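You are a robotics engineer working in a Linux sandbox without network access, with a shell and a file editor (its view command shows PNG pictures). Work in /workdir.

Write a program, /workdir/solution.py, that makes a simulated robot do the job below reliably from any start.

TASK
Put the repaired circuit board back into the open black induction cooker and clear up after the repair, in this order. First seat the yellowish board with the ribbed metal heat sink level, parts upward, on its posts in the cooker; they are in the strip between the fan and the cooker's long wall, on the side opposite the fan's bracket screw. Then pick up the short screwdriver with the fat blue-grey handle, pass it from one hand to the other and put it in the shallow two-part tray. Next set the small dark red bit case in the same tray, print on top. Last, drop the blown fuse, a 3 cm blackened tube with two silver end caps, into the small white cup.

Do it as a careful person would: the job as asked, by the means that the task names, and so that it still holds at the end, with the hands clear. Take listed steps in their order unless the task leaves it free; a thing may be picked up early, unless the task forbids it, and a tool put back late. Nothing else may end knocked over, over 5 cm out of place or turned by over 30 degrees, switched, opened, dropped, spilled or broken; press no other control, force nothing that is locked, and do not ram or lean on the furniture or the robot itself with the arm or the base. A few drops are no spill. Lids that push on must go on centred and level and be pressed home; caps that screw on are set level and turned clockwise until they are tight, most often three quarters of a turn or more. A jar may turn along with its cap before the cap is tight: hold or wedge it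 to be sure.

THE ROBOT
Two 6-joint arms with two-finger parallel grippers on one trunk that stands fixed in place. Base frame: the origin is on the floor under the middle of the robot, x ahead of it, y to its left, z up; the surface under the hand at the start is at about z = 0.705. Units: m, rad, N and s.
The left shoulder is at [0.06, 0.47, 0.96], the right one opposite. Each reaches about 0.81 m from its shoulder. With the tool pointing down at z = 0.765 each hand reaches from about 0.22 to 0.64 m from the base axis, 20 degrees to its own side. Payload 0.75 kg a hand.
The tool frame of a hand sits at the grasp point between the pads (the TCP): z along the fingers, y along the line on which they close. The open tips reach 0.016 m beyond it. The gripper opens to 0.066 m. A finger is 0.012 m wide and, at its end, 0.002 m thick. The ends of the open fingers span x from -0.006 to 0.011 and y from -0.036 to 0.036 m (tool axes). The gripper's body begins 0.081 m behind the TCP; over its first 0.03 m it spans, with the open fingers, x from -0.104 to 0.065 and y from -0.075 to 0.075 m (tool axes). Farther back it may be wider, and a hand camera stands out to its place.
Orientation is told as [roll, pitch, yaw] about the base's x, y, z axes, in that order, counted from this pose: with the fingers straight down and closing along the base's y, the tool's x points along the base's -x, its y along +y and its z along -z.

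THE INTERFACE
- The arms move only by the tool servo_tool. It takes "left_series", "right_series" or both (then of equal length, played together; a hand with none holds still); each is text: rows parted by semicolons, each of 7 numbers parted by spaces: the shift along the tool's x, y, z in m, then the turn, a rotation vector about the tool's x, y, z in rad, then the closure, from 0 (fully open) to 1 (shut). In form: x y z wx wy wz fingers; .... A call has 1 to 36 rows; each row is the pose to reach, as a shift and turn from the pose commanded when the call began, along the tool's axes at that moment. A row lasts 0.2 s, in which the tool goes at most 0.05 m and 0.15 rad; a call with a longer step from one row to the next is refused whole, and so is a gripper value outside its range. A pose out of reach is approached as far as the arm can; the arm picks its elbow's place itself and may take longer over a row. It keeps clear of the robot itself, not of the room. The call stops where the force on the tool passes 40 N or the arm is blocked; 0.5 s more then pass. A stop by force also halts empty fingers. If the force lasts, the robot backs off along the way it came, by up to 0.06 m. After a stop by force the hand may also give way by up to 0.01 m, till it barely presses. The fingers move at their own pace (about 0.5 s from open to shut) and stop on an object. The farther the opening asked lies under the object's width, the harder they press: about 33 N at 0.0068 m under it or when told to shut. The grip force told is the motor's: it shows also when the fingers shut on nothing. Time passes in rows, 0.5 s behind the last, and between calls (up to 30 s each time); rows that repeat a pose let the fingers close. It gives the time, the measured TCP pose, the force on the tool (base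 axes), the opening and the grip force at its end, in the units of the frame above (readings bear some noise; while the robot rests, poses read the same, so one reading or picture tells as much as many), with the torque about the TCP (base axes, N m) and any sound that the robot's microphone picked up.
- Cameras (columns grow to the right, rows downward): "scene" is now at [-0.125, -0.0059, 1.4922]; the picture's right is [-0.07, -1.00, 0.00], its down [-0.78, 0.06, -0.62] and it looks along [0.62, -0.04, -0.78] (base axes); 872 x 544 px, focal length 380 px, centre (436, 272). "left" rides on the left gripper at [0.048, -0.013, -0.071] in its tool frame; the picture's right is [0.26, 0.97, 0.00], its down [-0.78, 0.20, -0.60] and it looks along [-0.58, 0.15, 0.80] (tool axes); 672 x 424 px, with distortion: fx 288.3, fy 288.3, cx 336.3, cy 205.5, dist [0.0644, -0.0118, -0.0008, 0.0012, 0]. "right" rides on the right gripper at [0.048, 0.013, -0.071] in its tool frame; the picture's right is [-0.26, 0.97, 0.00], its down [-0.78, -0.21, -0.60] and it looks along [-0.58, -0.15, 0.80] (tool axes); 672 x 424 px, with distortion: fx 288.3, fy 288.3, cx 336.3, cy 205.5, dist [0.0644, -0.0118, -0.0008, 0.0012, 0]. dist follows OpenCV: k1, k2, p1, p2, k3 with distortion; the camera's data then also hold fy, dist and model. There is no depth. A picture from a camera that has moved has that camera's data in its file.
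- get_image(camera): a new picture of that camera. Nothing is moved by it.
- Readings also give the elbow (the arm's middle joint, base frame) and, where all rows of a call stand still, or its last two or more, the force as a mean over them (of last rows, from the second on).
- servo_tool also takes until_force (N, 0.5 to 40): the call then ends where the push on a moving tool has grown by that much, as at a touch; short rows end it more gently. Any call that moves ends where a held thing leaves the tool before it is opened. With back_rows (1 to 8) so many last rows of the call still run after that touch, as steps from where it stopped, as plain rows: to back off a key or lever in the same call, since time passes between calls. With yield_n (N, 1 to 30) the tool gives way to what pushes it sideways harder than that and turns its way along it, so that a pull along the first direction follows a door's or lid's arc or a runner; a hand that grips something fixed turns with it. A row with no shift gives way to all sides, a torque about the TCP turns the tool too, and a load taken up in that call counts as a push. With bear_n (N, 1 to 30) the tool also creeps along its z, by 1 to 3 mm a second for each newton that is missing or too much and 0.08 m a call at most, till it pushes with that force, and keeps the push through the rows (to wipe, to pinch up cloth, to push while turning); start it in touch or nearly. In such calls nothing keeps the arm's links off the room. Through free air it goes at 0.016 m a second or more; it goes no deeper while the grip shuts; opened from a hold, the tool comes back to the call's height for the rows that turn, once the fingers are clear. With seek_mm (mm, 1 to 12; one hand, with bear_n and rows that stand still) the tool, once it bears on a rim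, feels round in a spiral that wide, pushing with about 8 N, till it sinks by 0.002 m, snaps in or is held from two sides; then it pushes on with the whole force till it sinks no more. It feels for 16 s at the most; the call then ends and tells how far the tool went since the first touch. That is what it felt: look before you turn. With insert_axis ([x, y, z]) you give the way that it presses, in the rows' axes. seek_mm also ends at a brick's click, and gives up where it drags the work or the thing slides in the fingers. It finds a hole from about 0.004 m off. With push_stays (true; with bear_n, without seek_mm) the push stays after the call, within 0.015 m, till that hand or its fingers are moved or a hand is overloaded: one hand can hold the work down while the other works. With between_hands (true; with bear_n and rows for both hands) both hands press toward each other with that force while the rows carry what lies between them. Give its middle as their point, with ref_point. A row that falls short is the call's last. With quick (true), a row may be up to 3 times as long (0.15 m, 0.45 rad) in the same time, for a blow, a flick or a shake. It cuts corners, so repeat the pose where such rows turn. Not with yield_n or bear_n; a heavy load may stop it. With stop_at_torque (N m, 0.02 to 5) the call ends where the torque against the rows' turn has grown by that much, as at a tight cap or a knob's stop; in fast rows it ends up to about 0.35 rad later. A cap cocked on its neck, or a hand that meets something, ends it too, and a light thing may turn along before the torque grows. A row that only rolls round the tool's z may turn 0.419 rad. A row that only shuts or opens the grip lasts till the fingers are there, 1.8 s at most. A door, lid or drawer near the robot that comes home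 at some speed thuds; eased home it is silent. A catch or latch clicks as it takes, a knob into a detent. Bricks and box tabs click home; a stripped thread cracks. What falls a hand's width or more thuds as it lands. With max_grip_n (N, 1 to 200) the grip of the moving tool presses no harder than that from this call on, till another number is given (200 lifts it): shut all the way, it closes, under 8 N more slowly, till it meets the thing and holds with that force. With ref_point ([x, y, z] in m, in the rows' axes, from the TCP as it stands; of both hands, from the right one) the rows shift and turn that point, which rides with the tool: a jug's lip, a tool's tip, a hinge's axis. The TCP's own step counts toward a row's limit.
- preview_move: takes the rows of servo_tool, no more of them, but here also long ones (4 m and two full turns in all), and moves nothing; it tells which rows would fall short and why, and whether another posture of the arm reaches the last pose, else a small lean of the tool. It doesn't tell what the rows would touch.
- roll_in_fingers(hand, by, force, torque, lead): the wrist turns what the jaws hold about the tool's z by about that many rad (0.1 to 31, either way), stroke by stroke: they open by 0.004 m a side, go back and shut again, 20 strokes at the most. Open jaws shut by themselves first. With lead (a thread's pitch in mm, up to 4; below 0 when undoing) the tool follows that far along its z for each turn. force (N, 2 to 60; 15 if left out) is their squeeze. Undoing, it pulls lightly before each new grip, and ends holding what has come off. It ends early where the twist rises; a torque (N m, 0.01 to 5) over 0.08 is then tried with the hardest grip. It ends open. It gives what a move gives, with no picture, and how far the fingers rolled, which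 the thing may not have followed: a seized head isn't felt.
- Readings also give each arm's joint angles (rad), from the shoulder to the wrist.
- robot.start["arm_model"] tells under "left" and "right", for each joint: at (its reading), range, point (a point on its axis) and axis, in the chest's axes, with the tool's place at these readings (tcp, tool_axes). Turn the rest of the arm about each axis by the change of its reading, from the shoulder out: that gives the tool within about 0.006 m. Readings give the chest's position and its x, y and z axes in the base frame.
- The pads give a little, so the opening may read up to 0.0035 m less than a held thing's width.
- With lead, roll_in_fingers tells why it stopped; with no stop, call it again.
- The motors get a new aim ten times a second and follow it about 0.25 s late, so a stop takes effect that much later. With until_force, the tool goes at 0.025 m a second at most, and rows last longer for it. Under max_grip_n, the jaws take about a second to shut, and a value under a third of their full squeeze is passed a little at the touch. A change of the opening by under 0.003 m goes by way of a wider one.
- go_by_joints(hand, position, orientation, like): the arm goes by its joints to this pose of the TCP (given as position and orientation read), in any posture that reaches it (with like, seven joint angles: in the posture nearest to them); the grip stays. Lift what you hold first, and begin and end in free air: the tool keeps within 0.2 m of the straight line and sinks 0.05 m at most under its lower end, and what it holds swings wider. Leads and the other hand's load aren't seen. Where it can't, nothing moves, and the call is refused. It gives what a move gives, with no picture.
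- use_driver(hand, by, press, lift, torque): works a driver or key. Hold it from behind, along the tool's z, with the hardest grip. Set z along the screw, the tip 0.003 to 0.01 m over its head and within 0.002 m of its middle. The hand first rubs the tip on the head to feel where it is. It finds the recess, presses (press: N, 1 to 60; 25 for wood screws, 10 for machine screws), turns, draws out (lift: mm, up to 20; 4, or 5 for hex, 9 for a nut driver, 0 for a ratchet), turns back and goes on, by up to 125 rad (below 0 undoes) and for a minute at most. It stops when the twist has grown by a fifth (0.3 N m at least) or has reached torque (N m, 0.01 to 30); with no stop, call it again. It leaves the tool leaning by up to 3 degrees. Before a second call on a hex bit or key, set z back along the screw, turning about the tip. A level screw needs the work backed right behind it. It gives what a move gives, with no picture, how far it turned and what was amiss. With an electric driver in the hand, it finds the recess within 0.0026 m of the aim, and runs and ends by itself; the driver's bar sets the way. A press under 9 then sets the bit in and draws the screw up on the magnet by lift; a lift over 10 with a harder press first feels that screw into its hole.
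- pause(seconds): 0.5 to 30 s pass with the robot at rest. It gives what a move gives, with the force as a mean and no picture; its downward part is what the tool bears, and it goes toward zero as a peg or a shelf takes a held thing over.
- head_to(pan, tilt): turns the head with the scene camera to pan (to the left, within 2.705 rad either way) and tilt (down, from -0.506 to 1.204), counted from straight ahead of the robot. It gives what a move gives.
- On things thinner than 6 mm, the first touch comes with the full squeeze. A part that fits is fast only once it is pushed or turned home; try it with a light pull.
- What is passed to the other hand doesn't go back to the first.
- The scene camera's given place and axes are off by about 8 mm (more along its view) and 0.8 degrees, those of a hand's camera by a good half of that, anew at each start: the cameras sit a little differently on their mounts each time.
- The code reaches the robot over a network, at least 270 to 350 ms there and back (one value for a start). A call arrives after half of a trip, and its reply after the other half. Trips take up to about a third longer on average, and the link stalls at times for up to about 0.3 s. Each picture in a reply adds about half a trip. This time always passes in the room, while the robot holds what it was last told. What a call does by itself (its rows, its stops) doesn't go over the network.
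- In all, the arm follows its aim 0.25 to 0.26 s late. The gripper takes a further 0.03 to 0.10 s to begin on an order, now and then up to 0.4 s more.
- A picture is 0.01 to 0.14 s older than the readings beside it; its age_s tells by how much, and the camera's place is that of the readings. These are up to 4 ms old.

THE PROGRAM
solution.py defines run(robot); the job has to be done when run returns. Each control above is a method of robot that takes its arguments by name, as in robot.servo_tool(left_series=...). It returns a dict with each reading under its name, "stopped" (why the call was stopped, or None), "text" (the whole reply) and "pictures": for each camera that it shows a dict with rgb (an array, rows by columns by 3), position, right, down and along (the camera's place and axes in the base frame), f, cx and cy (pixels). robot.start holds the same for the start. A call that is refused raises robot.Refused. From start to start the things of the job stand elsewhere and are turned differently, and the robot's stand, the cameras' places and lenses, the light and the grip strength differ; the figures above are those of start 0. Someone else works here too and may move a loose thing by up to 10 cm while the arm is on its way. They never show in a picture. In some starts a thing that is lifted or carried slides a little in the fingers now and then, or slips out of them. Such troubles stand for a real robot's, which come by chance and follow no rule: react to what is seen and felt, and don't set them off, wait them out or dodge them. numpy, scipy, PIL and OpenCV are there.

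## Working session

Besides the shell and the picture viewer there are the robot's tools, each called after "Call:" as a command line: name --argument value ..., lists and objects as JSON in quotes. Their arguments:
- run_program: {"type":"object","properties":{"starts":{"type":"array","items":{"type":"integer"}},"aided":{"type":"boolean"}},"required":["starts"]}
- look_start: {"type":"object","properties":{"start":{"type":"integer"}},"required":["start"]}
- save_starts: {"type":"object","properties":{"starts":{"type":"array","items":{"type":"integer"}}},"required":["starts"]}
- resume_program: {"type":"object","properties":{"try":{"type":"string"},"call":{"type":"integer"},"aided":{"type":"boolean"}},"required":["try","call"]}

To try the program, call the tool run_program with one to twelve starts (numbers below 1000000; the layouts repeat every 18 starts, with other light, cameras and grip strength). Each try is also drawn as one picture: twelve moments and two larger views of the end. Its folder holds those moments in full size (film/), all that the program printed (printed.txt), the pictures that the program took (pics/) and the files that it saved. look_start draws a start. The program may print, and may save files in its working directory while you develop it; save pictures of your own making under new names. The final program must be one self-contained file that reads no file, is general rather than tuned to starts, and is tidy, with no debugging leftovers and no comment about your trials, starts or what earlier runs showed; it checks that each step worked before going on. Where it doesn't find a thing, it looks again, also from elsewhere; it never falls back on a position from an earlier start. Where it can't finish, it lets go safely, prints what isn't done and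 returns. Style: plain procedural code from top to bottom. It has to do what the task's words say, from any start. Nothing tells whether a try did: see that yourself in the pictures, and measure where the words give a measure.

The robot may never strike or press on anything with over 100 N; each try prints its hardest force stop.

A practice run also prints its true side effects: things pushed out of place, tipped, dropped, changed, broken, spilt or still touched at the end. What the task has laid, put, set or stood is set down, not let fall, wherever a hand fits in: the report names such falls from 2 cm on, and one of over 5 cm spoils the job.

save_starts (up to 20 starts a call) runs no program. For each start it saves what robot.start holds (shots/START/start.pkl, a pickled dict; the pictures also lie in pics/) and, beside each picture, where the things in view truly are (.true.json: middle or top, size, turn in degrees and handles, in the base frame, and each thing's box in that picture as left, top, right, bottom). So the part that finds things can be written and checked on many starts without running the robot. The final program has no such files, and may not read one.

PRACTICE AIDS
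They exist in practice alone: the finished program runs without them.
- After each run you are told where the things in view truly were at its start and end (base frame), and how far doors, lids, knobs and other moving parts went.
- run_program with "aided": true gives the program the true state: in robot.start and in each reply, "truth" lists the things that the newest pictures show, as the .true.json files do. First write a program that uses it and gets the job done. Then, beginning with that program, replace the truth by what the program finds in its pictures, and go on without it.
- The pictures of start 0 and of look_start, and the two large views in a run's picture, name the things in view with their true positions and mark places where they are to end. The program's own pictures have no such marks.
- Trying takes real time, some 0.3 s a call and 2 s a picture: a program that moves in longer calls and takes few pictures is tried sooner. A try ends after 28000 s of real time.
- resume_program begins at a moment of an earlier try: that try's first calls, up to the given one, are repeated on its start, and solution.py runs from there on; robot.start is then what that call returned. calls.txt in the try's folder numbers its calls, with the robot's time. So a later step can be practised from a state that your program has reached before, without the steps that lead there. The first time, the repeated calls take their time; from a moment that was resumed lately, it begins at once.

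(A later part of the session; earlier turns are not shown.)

Call:
run_program --starts '[324,325,326,327,328,329,330,331,332]'

```text
start 324: the program ran to its end; ended at 558 s after 196 calls; force stops 0; side effects: none; picture: runs/024_start324/film.png
truly, at the start (base frame, m): cooker circuit board middle [0.446, -0.029, 0.756], turned -116.0 degrees; cooker's board posts top [0.491, 0.015, 0.715], turned -88.0 degrees; stubby screwdriver middle [0.372, 0.218, 0.717], turned -90.0 degrees; sorting tray middle [0.45, -0.23, 0.716], turned -90.0 degrees; dark red bit case middle [0.349, -0.221, 0.713], turned -18.0 degrees; blackened fuse middle [0.38, 0.139, 0.716], turned -90.0 degrees; parts washing cup middle [0.59, 0.19, 0.73], turned -90.0 degrees; lamp shade middle [0.605, -0.242, 1.047], turned to -0.0 degrees (shut -25.0, open 25.0); red-tipped tester probe middle [0.338, -0.123, 0.716], turned 3.0 degrees; black-tipped tester probe middle [0.336, -0.11, 0.716], turned 3.0 degrees; red tester lead middle [0.426, -0.312, 0.732]; black tester lead middle [0.411, -0.323, 0.732]; flat steel bar middle [0.312, -0.122, 0.708], turned -178.0 degrees; fan motor middle [0.289, -0.32, 0.726], turned -70.0 degrees; round steel tube middle [0.443, -0.344, 0.716], turned -2.0 degrees; fan bracket screw middle [0.317, 0.023, 0.729], turned -88.0 degrees
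truly, at the end (base frame, m): cooker circuit board middle [0.491, 0.015, 0.728], turned -88.0 degrees; cooker's board posts top [0.491, 0.015, 0.715], turned -88.0 degrees; stubby screwdriver middle [0.448, -0.264, 0.717], turned 171.0 degrees; sorting tray middle [0.449, -0.23, 0.716], turned -90.0 degrees; dark red bit case middle [0.451, -0.192, 0.716], turned 0.0 degrees; blackened fuse middle [0.594, 0.196, 0.712], turned -7.0 degrees; parts washing cup middle [0.59, 0.19, 0.73], turned -90.0 degrees; cooker mains cord middle [0.292, 0.37, 0.752]; stiff wire offcut middle [0.316, 0.375, 0.755], turned -5.0 degrees; stiff wire offcut middle [0.329, 0.379, 0.757], turned 53.0 degrees; stiff wire offcut middle [0.307, 0.398, 0.753], turned -9.0 degrees; stiff wire offcut middle [0.311, 0.393, 0.747], turned 128.0 degrees; turntable motor middle [0.326, 0.415, 0.757], turned -81.0 degrees; relay middle [0.312, 0.365, 0.74], turned -103.0 degrees; bridge rectifier middle [0.281, 0.389, 0.734], turned -119.0 degrees; capacitor middle [0.342, 0.365, 0.737], turned 105.0 degrees
truly, parts that move: lamp shade turns from -25 (shut) to 25 (open) degrees: -0 at the start, -0 to -0 on the way, -0 at the end; cooker fan rotor turns from 0 (shut) to 360 (open) degrees: -0 at the start, -0 to -0 on the way, 0 at the end; torch switch slides from 0 (shut) to 5 (open) mm: 0 at the start, 0 to 0 on the way, 0 at the end; digital multimeter dial turns from 0 (shut) to 135 (open) degrees: -0 at the start, -0 to -0 on the way, -0 at the end; small fan rotor turns from 0 (shut) to 360 (open) degrees: 0 at the start, 0 to 0 on the way, 0 at the end

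start 325: the program ran to its end; ended at 543 s after 212 calls; force stops 0; side effects: none; picture: runs/024_start325/film.png
truly, at the start (base frame, m): cooker circuit board middle [0.446, 0.021, 0.756], turned -116.0 degrees; cooker's board posts top [0.491, 0.065, 0.715], turned -88.0 degrees; stubby screwdriver middle [0.372, 0.268, 0.717], turned -90.0 degrees; sorting tray middle [0.509, -0.167, 0.716], turned 93.0 degrees; dark red bit case middle [0.379, -0.203, 0.713], turned -87.0 degrees; blackened fuse middle [0.38, 0.189, 0.716], turned -90.0 degrees; parts washing cup middle [0.593, 0.222, 0.73], turned 4.0 degrees; red-tipped tester probe middle [0.338, -0.073, 0.716], turned 3.0 degrees; black-tipped tester probe middle [0.336, -0.06, 0.716], turned 3.0 degrees; lamp shade middle [0.605, -0.192, 1.047], turned to -0.0 degrees (shut -25.0, open 25.0); flat steel bar middle [0.312, -0.072, 0.708], turned -178.0 degrees; fan bracket screw middle [0.317, 0.073, 0.729], turned -88.0 degrees; red tester lead middle [0.426, -0.262, 0.734]; fan motor middle [0.289, -0.27, 0.726], turned -70.0 degrees; black tester lead middle [0.411, -0.273, 0.731]; induction cooker base middle [0.398, 0.134, 0.725], turned -88.0 degrees
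truly, at the end (base frame, m): cooker circuit board middle [0.493, 0.065, 0.728], turned -89.0 degrees; cooker's board posts top [0.493, 0.064, 0.715], turned -89.0 degrees; stubby screwdriver middle [0.517, -0.214, 0.717], turned -28.0 degrees; sorting tray middle [0.507, -0.171, 0.716], turned 93.0 degrees; dark red bit case middle [0.506, -0.135, 0.716], turned -7.0 degrees; blackened fuse middle [0.598, 0.221, 0.712], turned 1.0 degrees; parts washing cup middle [0.593, 0.222, 0.73], turned 4.0 degrees; cooker mains cord middle [0.293, 0.421, 0.752]; stiff wire offcut middle [0.316, 0.425, 0.755], turned -5.0 degrees; stiff wire offcut middle [0.329, 0.429, 0.757], turned 53.0 degrees; relay middle [0.312, 0.415, 0.74], turned -103.0 degrees; stiff wire offcut middle [0.307, 0.448, 0.753], turned -9.0 degrees; stiff wire offcut middle [0.311, 0.443, 0.747], turned 128.0 degrees; bridge rectifier middle [0.281, 0.439, 0.734], turned -119.0 degrees; turntable motor middle [0.326, 0.465, 0.757], turned -81.0 degrees; capacitor middle [0.342, 0.415, 0.737], turned 105.0 degrees
truly, parts that move: lamp shade turns from -25 (shut) to 25 (open) degrees: -0 at the start, -0 to -0 on the way, -0 at the end; cooker fan rotor turns from 0 (shut) to 360 (open) degrees: -0 at the start, -0 to 0.3 on the way, 0.3 at the end; torch switch slides from 0 (shut) to 5 (open) mm: 0 at the start, 0 to 0 on the way, 0 at the end; digital multimeter dial turns from 0 (shut) to 135 (open) degrees: -0 at the start, -0 to -0 on the way, -0 at the end; clamp meter jaw lever turns from 0 (shut) to 24 (open) degrees: -0 at the start, -0 to -0 on the way, -0 at the end; lamp switch slides from 0 (shut) to 8 (open) mm: 8 at the start, 8 to 8 on the way, 8 at the end; small fan rotor turns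 from 0 (shut) to 360 (open) degrees: 0 at the start, 0 to 0 on the way, 0 at the end

start 326: the program ran to its end; ended at 520 s after 190 calls; force stops 0; side effects: none; picture: runs/024_start326/film.png
truly, at the start (base frame, m): cooker circuit board middle [0.496, -0.029, 0.756], turned -116.0 degrees; stubby screwdriver middle [0.422, 0.218, 0.717], turned -90.0 degrees; sorting tray middle [0.519, -0.234, 0.716], turned 1.0 degrees; dark red bit case middle [0.329, -0.165, 0.713], turned 8.0 degrees; blackened fuse middle [0.43, 0.139, 0.716], turned -90.0 degrees; parts washing cup middle [0.64, 0.19, 0.73], turned -90.0 degrees; lamp shade middle [0.655, -0.242, 1.047], turned to -0.0 degrees (shut -25.0, open 25.0); red-tipped tester probe middle [0.388, -0.123, 0.716], turned 3.0 degrees; fan bracket screw middle [0.367, 0.023, 0.729], turned -88.0 degrees; black-tipped tester probe middle [0.386, -0.11, 0.716], turned 3.0 degrees; fan motor middle [0.339, -0.32, 0.726], turned -70.0 degrees; flat steel bar middle [0.362, -0.122, 0.708], turned -178.0 degrees; induction cooker base middle [0.448, 0.084, 0.725], turned -88.0 degrees; cooker mains cord middle [0.342, 0.37, 0.752]; black tester lead middle [0.461, -0.323, 0.731]; stiff wire offcut middle [0.366, 0.375, 0.755], turned -5.0 degrees
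truly, at the end (base frame, m): cooker circuit board middle [0.543, 0.016, 0.728], turned -88.0 degrees; cooker's board posts top [0.541, 0.015, 0.715], turned -88.0 degrees; stubby screwdriver middle [0.564, -0.24, 0.717], turned -60.0 degrees; sorting tray middle [0.519, -0.234, 0.716], turned 1.0 degrees; dark red bit case middle [0.486, -0.23, 0.716], turned 1.0 degrees; blackened fuse middle [0.642, 0.189, 0.712], turned -16.0 degrees; parts washing cup middle [0.64, 0.19, 0.73], turned -90.0 degrees; cooker mains cord middle [0.342, 0.37, 0.752]; stiff wire offcut middle [0.366, 0.375, 0.755], turned -5.0 degrees; stiff wire offcut middle [0.357, 0.398, 0.753], turned -9.0 degrees; stiff wire offcut middle [0.379, 0.379, 0.757], turned 53.0 degrees; stiff wire offcut middle [0.361, 0.393, 0.747], turned 128.0 degrees; relay middle [0.362, 0.365, 0.74], turned -103.0 degrees; turntable motor middle [0.376, 0.415, 0.757], turned -81.0 degrees; fan motor middle [0.339, -0.32, 0.726], turned -70.0 degrees; red biscuit tin middle [0.363, 0.393, 0.737], turned -90.0 degrees
truly, parts that move: lamp shade turns from -25 (shut) to 25 (open) degrees: -0 at the start, -0 to -0 on the way, -0 at the end; digital multimeter dial turns from 0 (shut) to 135 (open) degrees: -0 at the start, -0 to -0 on the way, -0 at the end; cooker fan rotor turns from 0 (shut) to 360 (open) degrees: -0 at the start, -0 to -0 on the way, -0 at the end; torch switch slides from 0 (shut) to 5 (open) mm: 0 at the start, 0 to 0 on the way, 0 at the end; small fan rotor turns from 0 (shut) to 360 (open) degrees: 0 at the start, 0 to 0 on the way, 0 at the end

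start 327: the program ran to its end; ended at 529 s after 198 calls; force stops 0; side effects: none; picture: runs/024_start327/film.png
truly, at the start (base frame, m): cooker circuit board middle [0.496, -0.029, 0.756], turned -116.0 degrees; stubby screwdriver middle [0.421, 0.218, 0.717], turned -90.0 degrees; sorting tray middle [0.502, -0.218, 0.716], turned 21.0 degrees; dark red bit case middle [0.355, -0.186, 0.713], turned -129.0 degrees; blackened fuse middle [0.43, 0.139, 0.716], turned -90.0 degrees; parts washing cup middle [0.64, 0.19, 0.73], turned -90.0 degrees; fan bracket screw middle [0.367, 0.023, 0.729], turned -88.0 degrees; red-tipped tester probe middle [0.388, -0.123, 0.716], turned 3.0 degrees; black-tipped tester probe middle [0.386, -0.11, 0.716], turned 3.0 degrees; flat steel bar middle [0.362, -0.122, 0.708], turned -178.0 degrees; induction cooker base middle [0.448, 0.084, 0.725], turned -88.0 degrees; cooker fan rotor middle [0.431, 0.016, 0.718], turned to -0.0 degrees (shut 0.0, open 360.0); fan motor middle [0.339, -0.319, 0.726], turned -70.0 degrees; red meter probe middle [0.369, 0.305, 0.71], turned 176.0 degrees; black meter probe middle [0.374, 0.314, 0.71], turned 174.0 degrees; cooker mains cord middle [0.342, 0.37, 0.752]
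truly, at the end (base frame, m): cooker circuit board middle [0.542, 0.015, 0.728], turned -88.0 degrees; cooker's board posts top [0.541, 0.015, 0.715], turned -88.0 degrees; stubby screwdriver middle [0.543, -0.204, 0.717], turned -41.0 degrees; sorting tray middle [0.505, -0.215, 0.716], turned 22.0 degrees; dark red bit case middle [0.472, -0.228, 0.716], turned 142.0 degrees; blackened fuse middle [0.637, 0.19, 0.712], turned -9.0 degrees; parts washing cup middle [0.64, 0.19, 0.73], turned -90.0 degrees; cooker mains cord middle [0.342, 0.37, 0.752]; stiff wire offcut middle [0.366, 0.375, 0.755], turned -5.0 degrees; stiff wire offcut middle [0.357, 0.399, 0.753], turned -9.0 degrees; bridge rectifier middle [0.33, 0.389, 0.734], turned -119.0 degrees; stiff wire offcut middle [0.379, 0.379, 0.757], turned 53.0 degrees; stiff wire offcut middle [0.361, 0.393, 0.747], turned 128.0 degrees; relay middle [0.362, 0.365, 0.74], turned -103.0 degrees; turntable motor middle [0.376, 0.415, 0.757], turned -81.0 degrees; fan motor middle [0.339, -0.319, 0.726], turned -70.0 degrees
truly, parts that move: cooker fan rotor turns from 0 (shut) to 360 (open) degrees: -0 at the start, -0 to -0 on the way, 0 at the end; lamp shade turns from -25 (shut) to 25 (open) degrees: -0 at the start, -0 to -0 on the way, -0 at the end; digital multimeter dial turns from 0 (shut) to 135 (open) degrees: -0 at the start, -0 to -0 on the way, -0 at the end; torch switch slides from 0 (shut) to 5 (open) mm: 0 at the start, 0 to 0 on the way, 0 at the end; small fan rotor turns from 0 (shut) to 360 (open) degrees: 0 at the start, 0 to 0 on the way, 0 at the end

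start 328: the program ran to its end; ended at 534 s after 196 calls; force stops 0; side effects: none; picture: runs/024_start328/film.png
truly, at the start (base frame, m): cooker circuit board middle [0.496, -0.029, 0.756], turned -116.0 degrees; stubby screwdriver middle [0.422, 0.218, 0.717], turned -90.0 degrees; sorting tray middle [0.606, -0.195, 0.716], turned -3.0 degrees; dark red bit case middle [0.452, -0.253, 0.713], turned 25.0 degrees; blackened fuse middle [0.43, 0.139, 0.716], turned -90.0 degrees; parts washing cup middle [0.64, 0.19, 0.73], turned -90.0 degrees; red-tipped tester probe middle [0.388, -0.123, 0.716], turned 3.0 degrees; lamp shade middle [0.655, -0.242, 1.047], turned to -0.0 degrees (shut -25.0, open 25.0); black-tipped tester probe middle [0.386, -0.11, 0.716], turned 3.0 degrees; flat steel bar middle [0.362, -0.122, 0.708], turned -178.0 degrees; fan motor middle [0.339, -0.32, 0.726], turned -70.0 degrees; black tester lead middle [0.461, -0.323, 0.731]; red tester lead middle [0.477, -0.312, 0.73]; fan bracket screw middle [0.367, 0.023, 0.729], turned -88.0 degrees; round steel tube middle [0.493, -0.344, 0.716], turned -2.0 degrees; induction cooker base middle [0.448, 0.084, 0.725], turned -88.0 degrees
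truly, at the end (base frame, m): cooker circuit board middle [0.542, 0.016, 0.728], turned -88.0 degrees; cooker's board posts top [0.541, 0.014, 0.715], turned -88.0 degrees; stubby screwdriver middle [0.655, -0.203, 0.717], turned -73.0 degrees; sorting tray middle [0.603, -0.196, 0.716], turned -2.0 degrees; dark red bit case middle [0.571, -0.192, 0.716], turned 0.0 degrees; blackened fuse middle [0.641, 0.19, 0.712], turned -8.0 degrees; parts washing cup middle [0.64, 0.19, 0.73], turned -90.0 degrees; cooker mains cord middle [0.342, 0.37, 0.752]; stiff wire offcut middle [0.366, 0.375, 0.755], turned -5.0 degrees; stiff wire offcut middle [0.357, 0.398, 0.753], turned -9.0 degrees; bridge rectifier middle [0.331, 0.389, 0.734], turned -119.0 degrees; stiff wire offcut middle [0.361, 0.393, 0.747], turned 128.0 degrees; stiff wire offcut middle [0.379, 0.379, 0.757], turned 53.0 degrees; relay middle [0.362, 0.365, 0.74], turned -103.0 degrees; turntable motor middle [0.376, 0.415, 0.757], turned -81.0 degrees; fan motor middle [0.339, -0.32, 0.726], turned -70.0 degrees
truly, parts that move: lamp shade turns from -25 (shut) to 25 (open) degrees: -0 at the start, -0 to -0 on the way, -0 at the end; cooker fan rotor turns from 0 (shut) to 360 (open) degrees: -0 at the start, -0 to -0 on the way, 0 at the end; digital multimeter dial turns from 0 (shut) to 135 (open) degrees: -0 at the start, -0 to -0 on the way, -0 at the end; torch switch slides from 0 (shut) to 5 (open) mm: 0 at the start, 0 to 0 on the way, 0 at the end; lamp switch slides from 0 (shut) to 8 (open) mm: 8 at the start, 8 to 8 on the way, 8 at the end; small fan rotor turns from 0 (shut) to 360 (open) degrees: 0 at the start, 0 to 0 on the way, 0 at the end

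start 329: the program ran to its end; ended at 541 s after 205 calls; force stops 0; side effects: none; picture: runs/024_start329/film.png
truly, at the start (base frame, m): cooker circuit board middle [0.496, 0.021, 0.756], turned -116.0 degrees; stubby screwdriver middle [0.422, 0.268, 0.717], turned -90.0 degrees; sorting tray middle [0.548, -0.162, 0.716], turned -100.0 degrees; dark red bit case middle [0.438, -0.129, 0.713], turned -41.0 degrees; blackened fuse middle [0.43, 0.189, 0.716], turned -90.0 degrees; parts washing cup middle [0.64, 0.24, 0.73], turned -90.0 degrees; fan bracket screw middle [0.367, 0.073, 0.729], turned -88.0 degrees; induction cooker base middle [0.448, 0.134, 0.725], turned -88.0 degrees; cooker fan rotor middle [0.431, 0.066, 0.718], turned to -0.0 degrees (shut 0.0, open 360.0); red meter probe middle [0.369, 0.355, 0.71], turned 176.0 degrees; stiff wire offcut middle [0.366, 0.425, 0.755], turned -5.0 degrees; cooker mains cord middle [0.342, 0.42, 0.752]; black meter probe middle [0.374, 0.363, 0.71], turned 174.0 degrees; digital multimeter dial middle [0.503, 0.367, 0.743], turned to -0.0 degrees (shut 0.0, open 135.0); stiff wire offcut middle [0.379, 0.429, 0.757], turned 53.0 degrees; relay middle [0.362, 0.415, 0.74], turned -103.0 degrees
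truly, at the end (base frame, m): cooker circuit board middle [0.541, 0.066, 0.728], turned -89.0 degrees; cooker's board posts top [0.541, 0.065, 0.715], turned -88.0 degrees; stubby screwdriver middle [0.546, -0.203, 0.717], turned -39.0 degrees; sorting tray middle [0.546, -0.164, 0.716], turned -100.0 degrees; dark red bit case middle [0.557, -0.128, 0.716], turned 161.0 degrees; blackened fuse middle [0.643, 0.246, 0.712], turned 169.0 degrees; parts washing cup middle [0.64, 0.24, 0.73], turned -90.0 degrees; cooker mains cord middle [0.342, 0.42, 0.752]; stiff wire offcut middle [0.366, 0.425, 0.755], turned -5.0 degrees; stiff wire offcut middle [0.379, 0.429, 0.757], turned 53.0 degrees; relay middle [0.362, 0.415, 0.74], turned -103.0 degrees; stiff wire offcut middle [0.357, 0.448, 0.753], turned -9.0 degrees; bridge rectifier middle [0.331, 0.439, 0.734], turned -119.0 degrees; stiff wire offcut middle [0.361, 0.443, 0.747], turned 128.0 degrees; fan motor middle [0.339, -0.27, 0.726], turned -70.0 degrees; turntable motor middle [0.376, 0.465, 0.757], turned -81.0 degrees
truly, parts that move: cooker fan rotor turns from 0 (shut) to 360 (open) degrees: -0 at the start, -0 to -0 on the way, 0 at the end; digital multimeter dial turns from 0 (shut) to 135 (open) degrees: -0 at the start, -0 to -0 on the way, -0 at the end; torch switch slides from 0 (shut) to 5 (open) mm: 0 at the start, 0 to 0 on the way, 0 at the end; clamp meter jaw lever turns from 0 (shut) to 24 (open) degrees: -0 at the start, -0 to -0 on the way, -0 at the end; lamp shade turns from -25 (shut) to 25 (open) degrees: -0 at the start, -0 to -0 on the way, -0 at the end; lamp switch slides from 0 (shut) to 8 (open) mm: 8 at the start, 8 to 8 on the way, 8 at the end; small fan rotor turns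 from 0 (shut) to 360 (open) degrees: 0 at the start, 0 to 0 on the way, 0 at the end

start 330: the program ran to its end; ended at 525 s after 184 calls; force stops 0; side effects: none; picture: runs/024_start330/film.png
truly, at the start (base frame, m): cooker circuit board middle [0.546, -0.079, 0.756], turned -116.0 degrees; cooker's board posts top [0.591, -0.035, 0.715], turned -88.0 degrees; stubby screwdriver middle [0.472, 0.168, 0.717], turned -90.0 degrees; sorting tray middle [0.55, -0.28, 0.716], turned -90.0 degrees; dark red bit case middle [0.432, -0.235, 0.713], turned 64.0 degrees; blackened fuse middle [0.48, 0.089, 0.716], turned -90.0 degrees; parts washing cup middle [0.69, 0.14, 0.73], turned -90.0 degrees; fan bracket screw middle [0.417, -0.027, 0.729], turned -88.0 degrees; induction cooker base middle [0.498, 0.033, 0.725], turned -88.0 degrees; cooker mains cord middle [0.392, 0.32, 0.752]; red meter probe middle [0.419, 0.255, 0.71], turned 176.0 degrees; stiff wire offcut middle [0.416, 0.325, 0.755], turned -5.0 degrees; black meter probe middle [0.424, 0.263, 0.71], turned 174.0 degrees; cooker fan rotor middle [0.481, -0.034, 0.718], turned to -0.0 degrees (shut 0.0, open 360.0); relay middle [0.412, 0.315, 0.74], turned -103.0 degrees; stiff wire offcut middle [0.429, 0.329, 0.757], turned 53.0 degrees
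truly, at the end (base frame, m): cooker circuit board middle [0.591, -0.036, 0.728], turned -88.0 degrees; cooker's board posts top [0.591, -0.035, 0.715], turned -88.0 degrees; stubby screwdriver middle [0.552, -0.31, 0.717], turned 179.0 degrees; sorting tray middle [0.55, -0.28, 0.716], turned -90.0 degrees; dark red bit case middle [0.552, -0.241, 0.716], turned 0.0 degrees; blackened fuse middle [0.68, 0.138, 0.712], turned -98.0 degrees; parts washing cup middle [0.688, 0.139, 0.73], turned -91.0 degrees; cooker mains cord middle [0.392, 0.32, 0.752]; bridge rectifier middle [0.381, 0.339, 0.734], turned -119.0 degrees; stiff wire offcut middle [0.407, 0.348, 0.753], turned -9.0 degrees; stiff wire offcut middle [0.416, 0.325, 0.755], turned -5.0 degrees; stiff wire offcut middle [0.411, 0.343, 0.747], turned 128.0 degrees; turntable motor middle [0.426, 0.365, 0.757], turned -81.0 degrees; ceramic terminal middle [0.4, 0.373, 0.737], turned 143.0 degrees; stiff wire offcut middle [0.429, 0.329, 0.757], turned 53.0 degrees; relay middle [0.412, 0.315, 0.74], turned -103.0 degrees
truly, parts that move: cooker fan rotor turns from 0 (shut) to 360 (open) degrees: -0 at the start, -0 to -0 on the way, -0 at the end; digital multimeter dial turns from 0 (shut) to 135 (open) degrees: -0 at the start, -0 to -0 on the way, -0 at the end; torch switch slides from 0 (shut) to 5 (open) mm: 0 at the start, 0 to 0 on the way, 0 at the end; lamp shade turns from -25 (shut) to 25 (open) degrees: -0 at the start, -0 to -0 on the way, -0 at the end; lamp switch slides from 0 (shut) to 8 (open) mm: 8 at the start, 8 to 8 on the way, 8 at the end; small fan rotor turns from 0 (shut) to 360 (open) degrees: 0 at the start, 0 to 0 on the way, 0 at the end; needle multimeter dial turns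 from 0 (shut) to 80 (open) degrees: 0 at the start, 0 to 0 on the way, 0 at the end

start 331: the program ran to its end; ended at 506 s after 181 calls; force stops 0; side effects: none; picture: runs/024_start331/film.png
truly, at the start (base frame, m): cooker circuit board middle [0.496, -0.079, 0.756], turned -116.0 degrees; stubby screwdriver middle [0.422, 0.168, 0.717], turned -90.0 degrees; sorting tray middle [0.538, -0.255, 0.716], turned -83.0 degrees; dark red bit case middle [0.331, -0.273, 0.713], turned 53.0 degrees; blackened fuse middle [0.43, 0.089, 0.716], turned -90.0 degrees; parts washing cup middle [0.64, 0.14, 0.73], turned -90.0 degrees; fan bracket screw middle [0.367, -0.027, 0.729], turned -88.0 degrees; lamp shade middle [0.655, -0.292, 1.047], turned to -0.0 degrees (shut -25.0, open 25.0); induction cooker base middle [0.448, 0.034, 0.725], turned -88.0 degrees; red-tipped tester probe middle [0.388, -0.173, 0.716], turned 3.0 degrees; black-tipped tester probe middle [0.386, -0.16, 0.716], turned 3.0 degrees; red meter probe middle [0.369, 0.255, 0.71], turned 176.0 degrees; cooker mains cord middle [0.342, 0.32, 0.752]; flat steel bar middle [0.362, -0.172, 0.708], turned -178.0 degrees; stiff wire offcut middle [0.366, 0.325, 0.755], turned -5.0 degrees; black meter probe middle [0.374, 0.263, 0.71], turned 174.0 degrees
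truly, at the end (base frame, m): cooker circuit board middle [0.541, -0.035, 0.728], turned -88.0 degrees; cooker's board posts top [0.541, -0.035, 0.715], turned -88.0 degrees; stubby screwdriver middle [0.546, -0.282, 0.717], turned 38.0 degrees; sorting tray middle [0.537, -0.254, 0.716], turned -83.0 degrees; dark red bit case middle [0.534, -0.215, 0.716], turned -23.0 degrees; blackened fuse middle [0.639, 0.144, 0.712], turned 16.0 degrees; parts washing cup middle [0.64, 0.14, 0.73], turned -90.0 degrees; cooker mains cord middle [0.342, 0.32, 0.752]; stiff wire offcut middle [0.357, 0.348, 0.753], turned -9.0 degrees; stiff wire offcut middle [0.366, 0.325, 0.755], turned -5.0 degrees; stiff wire offcut middle [0.361, 0.343, 0.747], turned 128.0 degrees; bridge rectifier middle [0.331, 0.339, 0.734], turned -119.0 degrees; turntable motor middle [0.376, 0.365, 0.757], turned -81.0 degrees; stiff wire offcut middle [0.379, 0.329, 0.757], turned 53.0 degrees; ceramic terminal middle [0.35, 0.373, 0.737], turned 143.0 degrees; relay middle [0.362, 0.315, 0.74], turned -103.0 degrees
truly, parts that move: lamp shade turns from -25 (shut) to 25 (open) degrees: -0 at the start, -0 to -0 on the way, -0 at the end; digital multimeter dial turns from 0 (shut) to 135 (open) degrees: -0 at the start, -0 to -0 on the way, -0 at the end; cooker fan rotor turns from 0 (shut) to 360 (open) degrees: 0 at the start, 0 to 0 on the way, 0 at the end; torch switch slides from 0 (shut) to 5 (open) mm: 0 at the start, 0 to 0 on the way, 0 at the end; small fan rotor turns from 0 (shut) to 360 (open) degrees: 0 at the start, 0 to 0 on the way, 0 at the end; needle multimeter dial turns from 0 (shut) to 80 (open) degrees: 0 at the start, 0 to 0 on the way, 0 at the end

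start 332: the program ran to its end; ended at 652 s after 249 calls; force stops 0; side effects: none; picture: runs/024_start332/film.png
truly, at the start (base frame, m): cooker circuit board middle [0.546, 0.021, 0.756], turned -116.0 degrees; stubby screwdriver middle [0.471, 0.268, 0.717], turned -90.0 degrees; sorting tray middle [0.573, -0.144, 0.716], turned 88.0 degrees; dark red bit case middle [0.428, -0.133, 0.713], turned 18.0 degrees; blackened fuse middle [0.48, 0.189, 0.716], turned -90.0 degrees; parts washing cup middle [0.69, 0.24, 0.73], turned -90.0 degrees; fan motor middle [0.389, -0.269, 0.726], turned -70.0 degrees; red-tipped tester probe middle [0.438, -0.073, 0.716], turned 3.0 degrees; black-tipped tester probe middle [0.436, -0.06, 0.716], turned 3.0 degrees; fan bracket screw middle [0.417, 0.073, 0.729], turned -88.0 degrees; flat steel bar middle [0.412, -0.072, 0.708], turned -178.0 degrees; black tester lead middle [0.511, -0.273, 0.731]; red tester lead middle [0.527, -0.262, 0.729]; induction cooker base middle [0.498, 0.134, 0.725], turned -88.0 degrees; cooker fan rotor middle [0.481, 0.066, 0.718], turned to -0.0 degrees (shut 0.0, open 360.0); lamp shade middle [0.705, -0.192, 1.047], turned to -0.0 degrees (shut -25.0, open 25.0)
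truly, at the end (base frame, m): cooker circuit board middle [0.592, 0.064, 0.728], turned -89.0 degrees; cooker's board posts top [0.592, 0.064, 0.715], turned -88.0 degrees; stubby screwdriver middle [0.58, -0.176, 0.717], turned 28.0 degrees; sorting tray middle [0.573, -0.144, 0.716], turned 88.0 degrees; dark red bit case middle [0.577, -0.106, 0.716], turned -2.0 degrees; blackened fuse middle [0.686, 0.237, 0.712], turned -89.0 degrees; parts washing cup middle [0.689, 0.24, 0.73], turned -91.0 degrees; cooker mains cord middle [0.392, 0.42, 0.752]; stiff wire offcut middle [0.416, 0.425, 0.755], turned -5.0 degrees; relay middle [0.412, 0.415, 0.74], turned -103.0 degrees; stiff wire offcut middle [0.407, 0.449, 0.753], turned -9.0 degrees; stiff wire offcut middle [0.411, 0.443, 0.747], turned 128.0 degrees; stiff wire offcut middle [0.429, 0.429, 0.757], turned 53.0 degrees; fan motor middle [0.389, -0.269, 0.726], turned -70.0 degrees; turntable motor middle [0.426, 0.465, 0.757], turned -81.0 degrees; red biscuit tin middle [0.413, 0.443, 0.737], turned -90.0 degrees
truly, parts that move: cooker fan rotor turns from 0 (shut) to 360 (open) degrees: -0 at the start, -0 to -0 on the way, 0 at the end; lamp shade turns from -25 (shut) to 25 (open) degrees: -0 at the start, -0 to -0 on the way, -0 at the end; digital multimeter dial turns from 0 (shut) to 135 (open) degrees: -0 at the start, -0 to -0 on the way, -0 at the end; torch switch slides from 0 (shut) to 5 (open) mm: 0 at the start, 0 to 0 on the way, 0 at the end; clamp meter jaw lever turns from 0 (shut) to 24 (open) degrees: -0 at the start, -0 to -0 on the way, -0 at the end; lamp switch slides from 0 (shut) to 8 (open) mm: 8 at the start, 8 to 8 on the way, 8 at the end; small fan rotor turns from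 0 (shut) to 360 (open) degrees: 0 at the start, 0 to 0 on the way, 0 at the end; needle multimeter dial turns from 0 (shut) to 80 (open) degrees: 0 at the start, 0 to 0 on the way, 0 at the end
A setback in setting the bit case in the tray: the bit case slipped out of the right hand.
A setback in setting the bit case in the tray: the bit case slipped out of the right hand.
```

```bash
cd /workdir; cat runs/024_*/printed.txt; ls runs/024_start332/pics | tr '\n' ' '; sed -n 125,215p runs/024_start332/calls.txt | cut -c1-110; cat dev/m2.py
```

```text
A setback in setting the bit case in the tray: the bit case slipped out of the right hand.
A setback in setting the bit case in the tray: the bit case slipped out of the right hand.
000_left.json 000_left.png 000_right.json 000_right.png 000_scene.json 000_scene.png 007_scene.json 007_scene.png 010_left.json 010_left.png 012_left.json 012_left.png 015_left.json 015_left.png 017_left.json 017_left.png 020_left.json 020_left.png 022_left.json 022_left.png 025_left.json 025_left.png 029_right.json 029_right.png 031_right.json 031_right.png 034_right.json 034_right.png 036_right.json 036_right.png 039_right.json 039_right.png 041_right.json 041_right.png 044_right.json 044_right.png 049_right.json 049_right.png 052_right.json 052_right.png 056_left.json 056_left.png 073_left.json 073_left.png 077_left.json 077_left.png 082_left.json 082_left.png 090_left.json 090_left.png 099_left.json 099_left.png 102_left.json 102_left.png 106_right.json 106_right.png 109_right.json 109_right.png 113_left.json 113_left.png 116_left.json 116_left.png 119_left.json 119_left.png 143_right.json 143_right.png 154_right.json 154_right.png 156_right.json 156_right.png 159_right.json 159_right.png 161_right.json 161_right.png 163_right.json 163_right.png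 166_right.json 166_right.png 168_right.json 168_right.png 179_right.json 179_right.png 181_right.json 181_right.png 183_right.json 183_right.png 186_right.json 186_right.png 194_right.json 194_right.png 217_right.json 217_right.png 219_right.json 219_right.png 221_right.json 221_right.png 223_right.json 223_right.png 226_right.json 226_right.png 237_right.json 237_right.png 248_right.json 248_right.png 250_right.json 250_right.png 255_left.json 255_left.png 257_left.json 257_left.png 259_left.json 259_left.png 261_left.json 261_left.png 263_left.json 263_left.png 265_left.json 265_left.png 277_left.json 277_left.png 286_left.json 286_left.png 289_left.json 289_left.png 125 346.5 s servo_tool
126 346.8 s get_image
127 368.8 s servo_tool
128 369.1 s get_image
129 377.2 s servo_tool
130 377.5 s get_image
131 382.0 s servo_tool
132 382.3 s get_image
133 388.5 s servo_tool
134 388.8 s get_image
135 399.8 s servo_tool
136 400.1 s get_image
137 402.8 s servo_tool
138 404.0 s servo_tool
139 405.4 s servo_tool
140 407.1 s servo_tool
141 409.1 s servo_tool
142 410.9 s servo_tool
143 415.1 s servo_tool
144 417.3 s servo_tool
145 418.9 s servo_tool
146 419.2 s get_image
147 425.4 s servo_tool
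148 425.7 s get_image
149 430.4 s servo_tool
150 430.7 s get_image
151 437.1 s servo_tool
152 437.4 s get_image
153 447.7 s servo_tool
154 448.7 s servo_tool
155 449.8 s servo_tool
156 450.8 s servo_tool
157 451.8 s servo_tool
158 452.9 s servo_tool
159 453.9 s servo_tool
160 454.2 s get_image
161 456.9 s servo_tool
162 458.3 s servo_tool
163 459.4 s servo_tool
164 460.5 s servo_tool
165 461.5 s servo_tool
166 462.6 s servo_tool
167 463.6 s servo_tool
168 465.2 s servo_tool
169 466.5 s servo_tool
170 467.7 s servo_tool
171 468.9 s servo_tool
172 470.1 s servo_tool
173 471.4 s servo_tool
174 473.6 s servo_tool
175 475.4 s servo_tool
176 477.4 s servo_tool
177 479.3 s servo_tool
178 482.5 s servo_tool
179 485.1 s servo_tool
180 486.6 s servo_tool
181 486.9 s get_image
182 494.5 s servo_tool
183 494.8 s get_image
184 499.3 s servo_tool
185 499.7 s get_image
186 505.3 s servo_tool
187 505.6 s get_image
188 518.8 s servo_tool
189 519.1 s get_image
190 521.8 s servo_tool
191 523.0 s servo_tool
192 524.4 s servo_tool
193 525.4 s servo_tool
194 526.4 s servo_tool
195 528.1 s servo_tool
196 529.3 s servo_tool
197 531.3 s servo_tool
198 533.1 s servo_tool
199 537.6 s servo_tool
200 537.9 s get_image
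201 540.5 s servo_tool
202 541.9 s servo_tool
203 543.3 s servo_tool
204 546.0 s servo_tool
205 547.6 s servo_tool
206 548.8 s servo_tool
207 550.4 s servo_tool
208 552.4 s servo_tool
209 554.1 s servo_tool
210 554.4 s get_image
211 561.4 s servo_tool
212 561.7 s get_image
213 568.3 s servo_tool
214 570.3 s servo_tool
215 577.8 s servo_tool
"""montage: python dev/m2.py COLS "(x0,y0,x1,y1)" SCALE run/pic ..."""
import sys,cv2,numpy as np
cols=int(sys.argv[1]); x0,y0,x1,y1=eval(sys.argv[2]); s=float(sys.argv[3]); T=[]
for a in sys.argv[4:]:
    r,ps=a.split(':')
    for p in ps.split(','):
        import glob
        f=glob.glob('/workdir/runs/%s/pics/%s_*.png'%(r,p.zfill(3)))[0]
        im=cv2.resize(cv2.imread(f)[y0:y1,x0:x1],None,fx=s,fy=s,interpolation=cv2.INTER_CUBIC)
        cv2.putText(im,r[-3:]+':'+p,(3,14),0,0.5,(0,255,255),1); T.append(im)
while len(T)%cols: T.append(0*T[0])
cv2.imwrite('/workdir/dev/v.png',np.vstack([np.hstack(T[i:i+cols]) for i in range(0,len(T),cols)]))
```

```bash
cd /workdir && python dev/m2.py 3 "(0,0,672,424)" 0.8 024_start332:159,168,179,181,194,217,226,237,248
```

```text
(no output)
```

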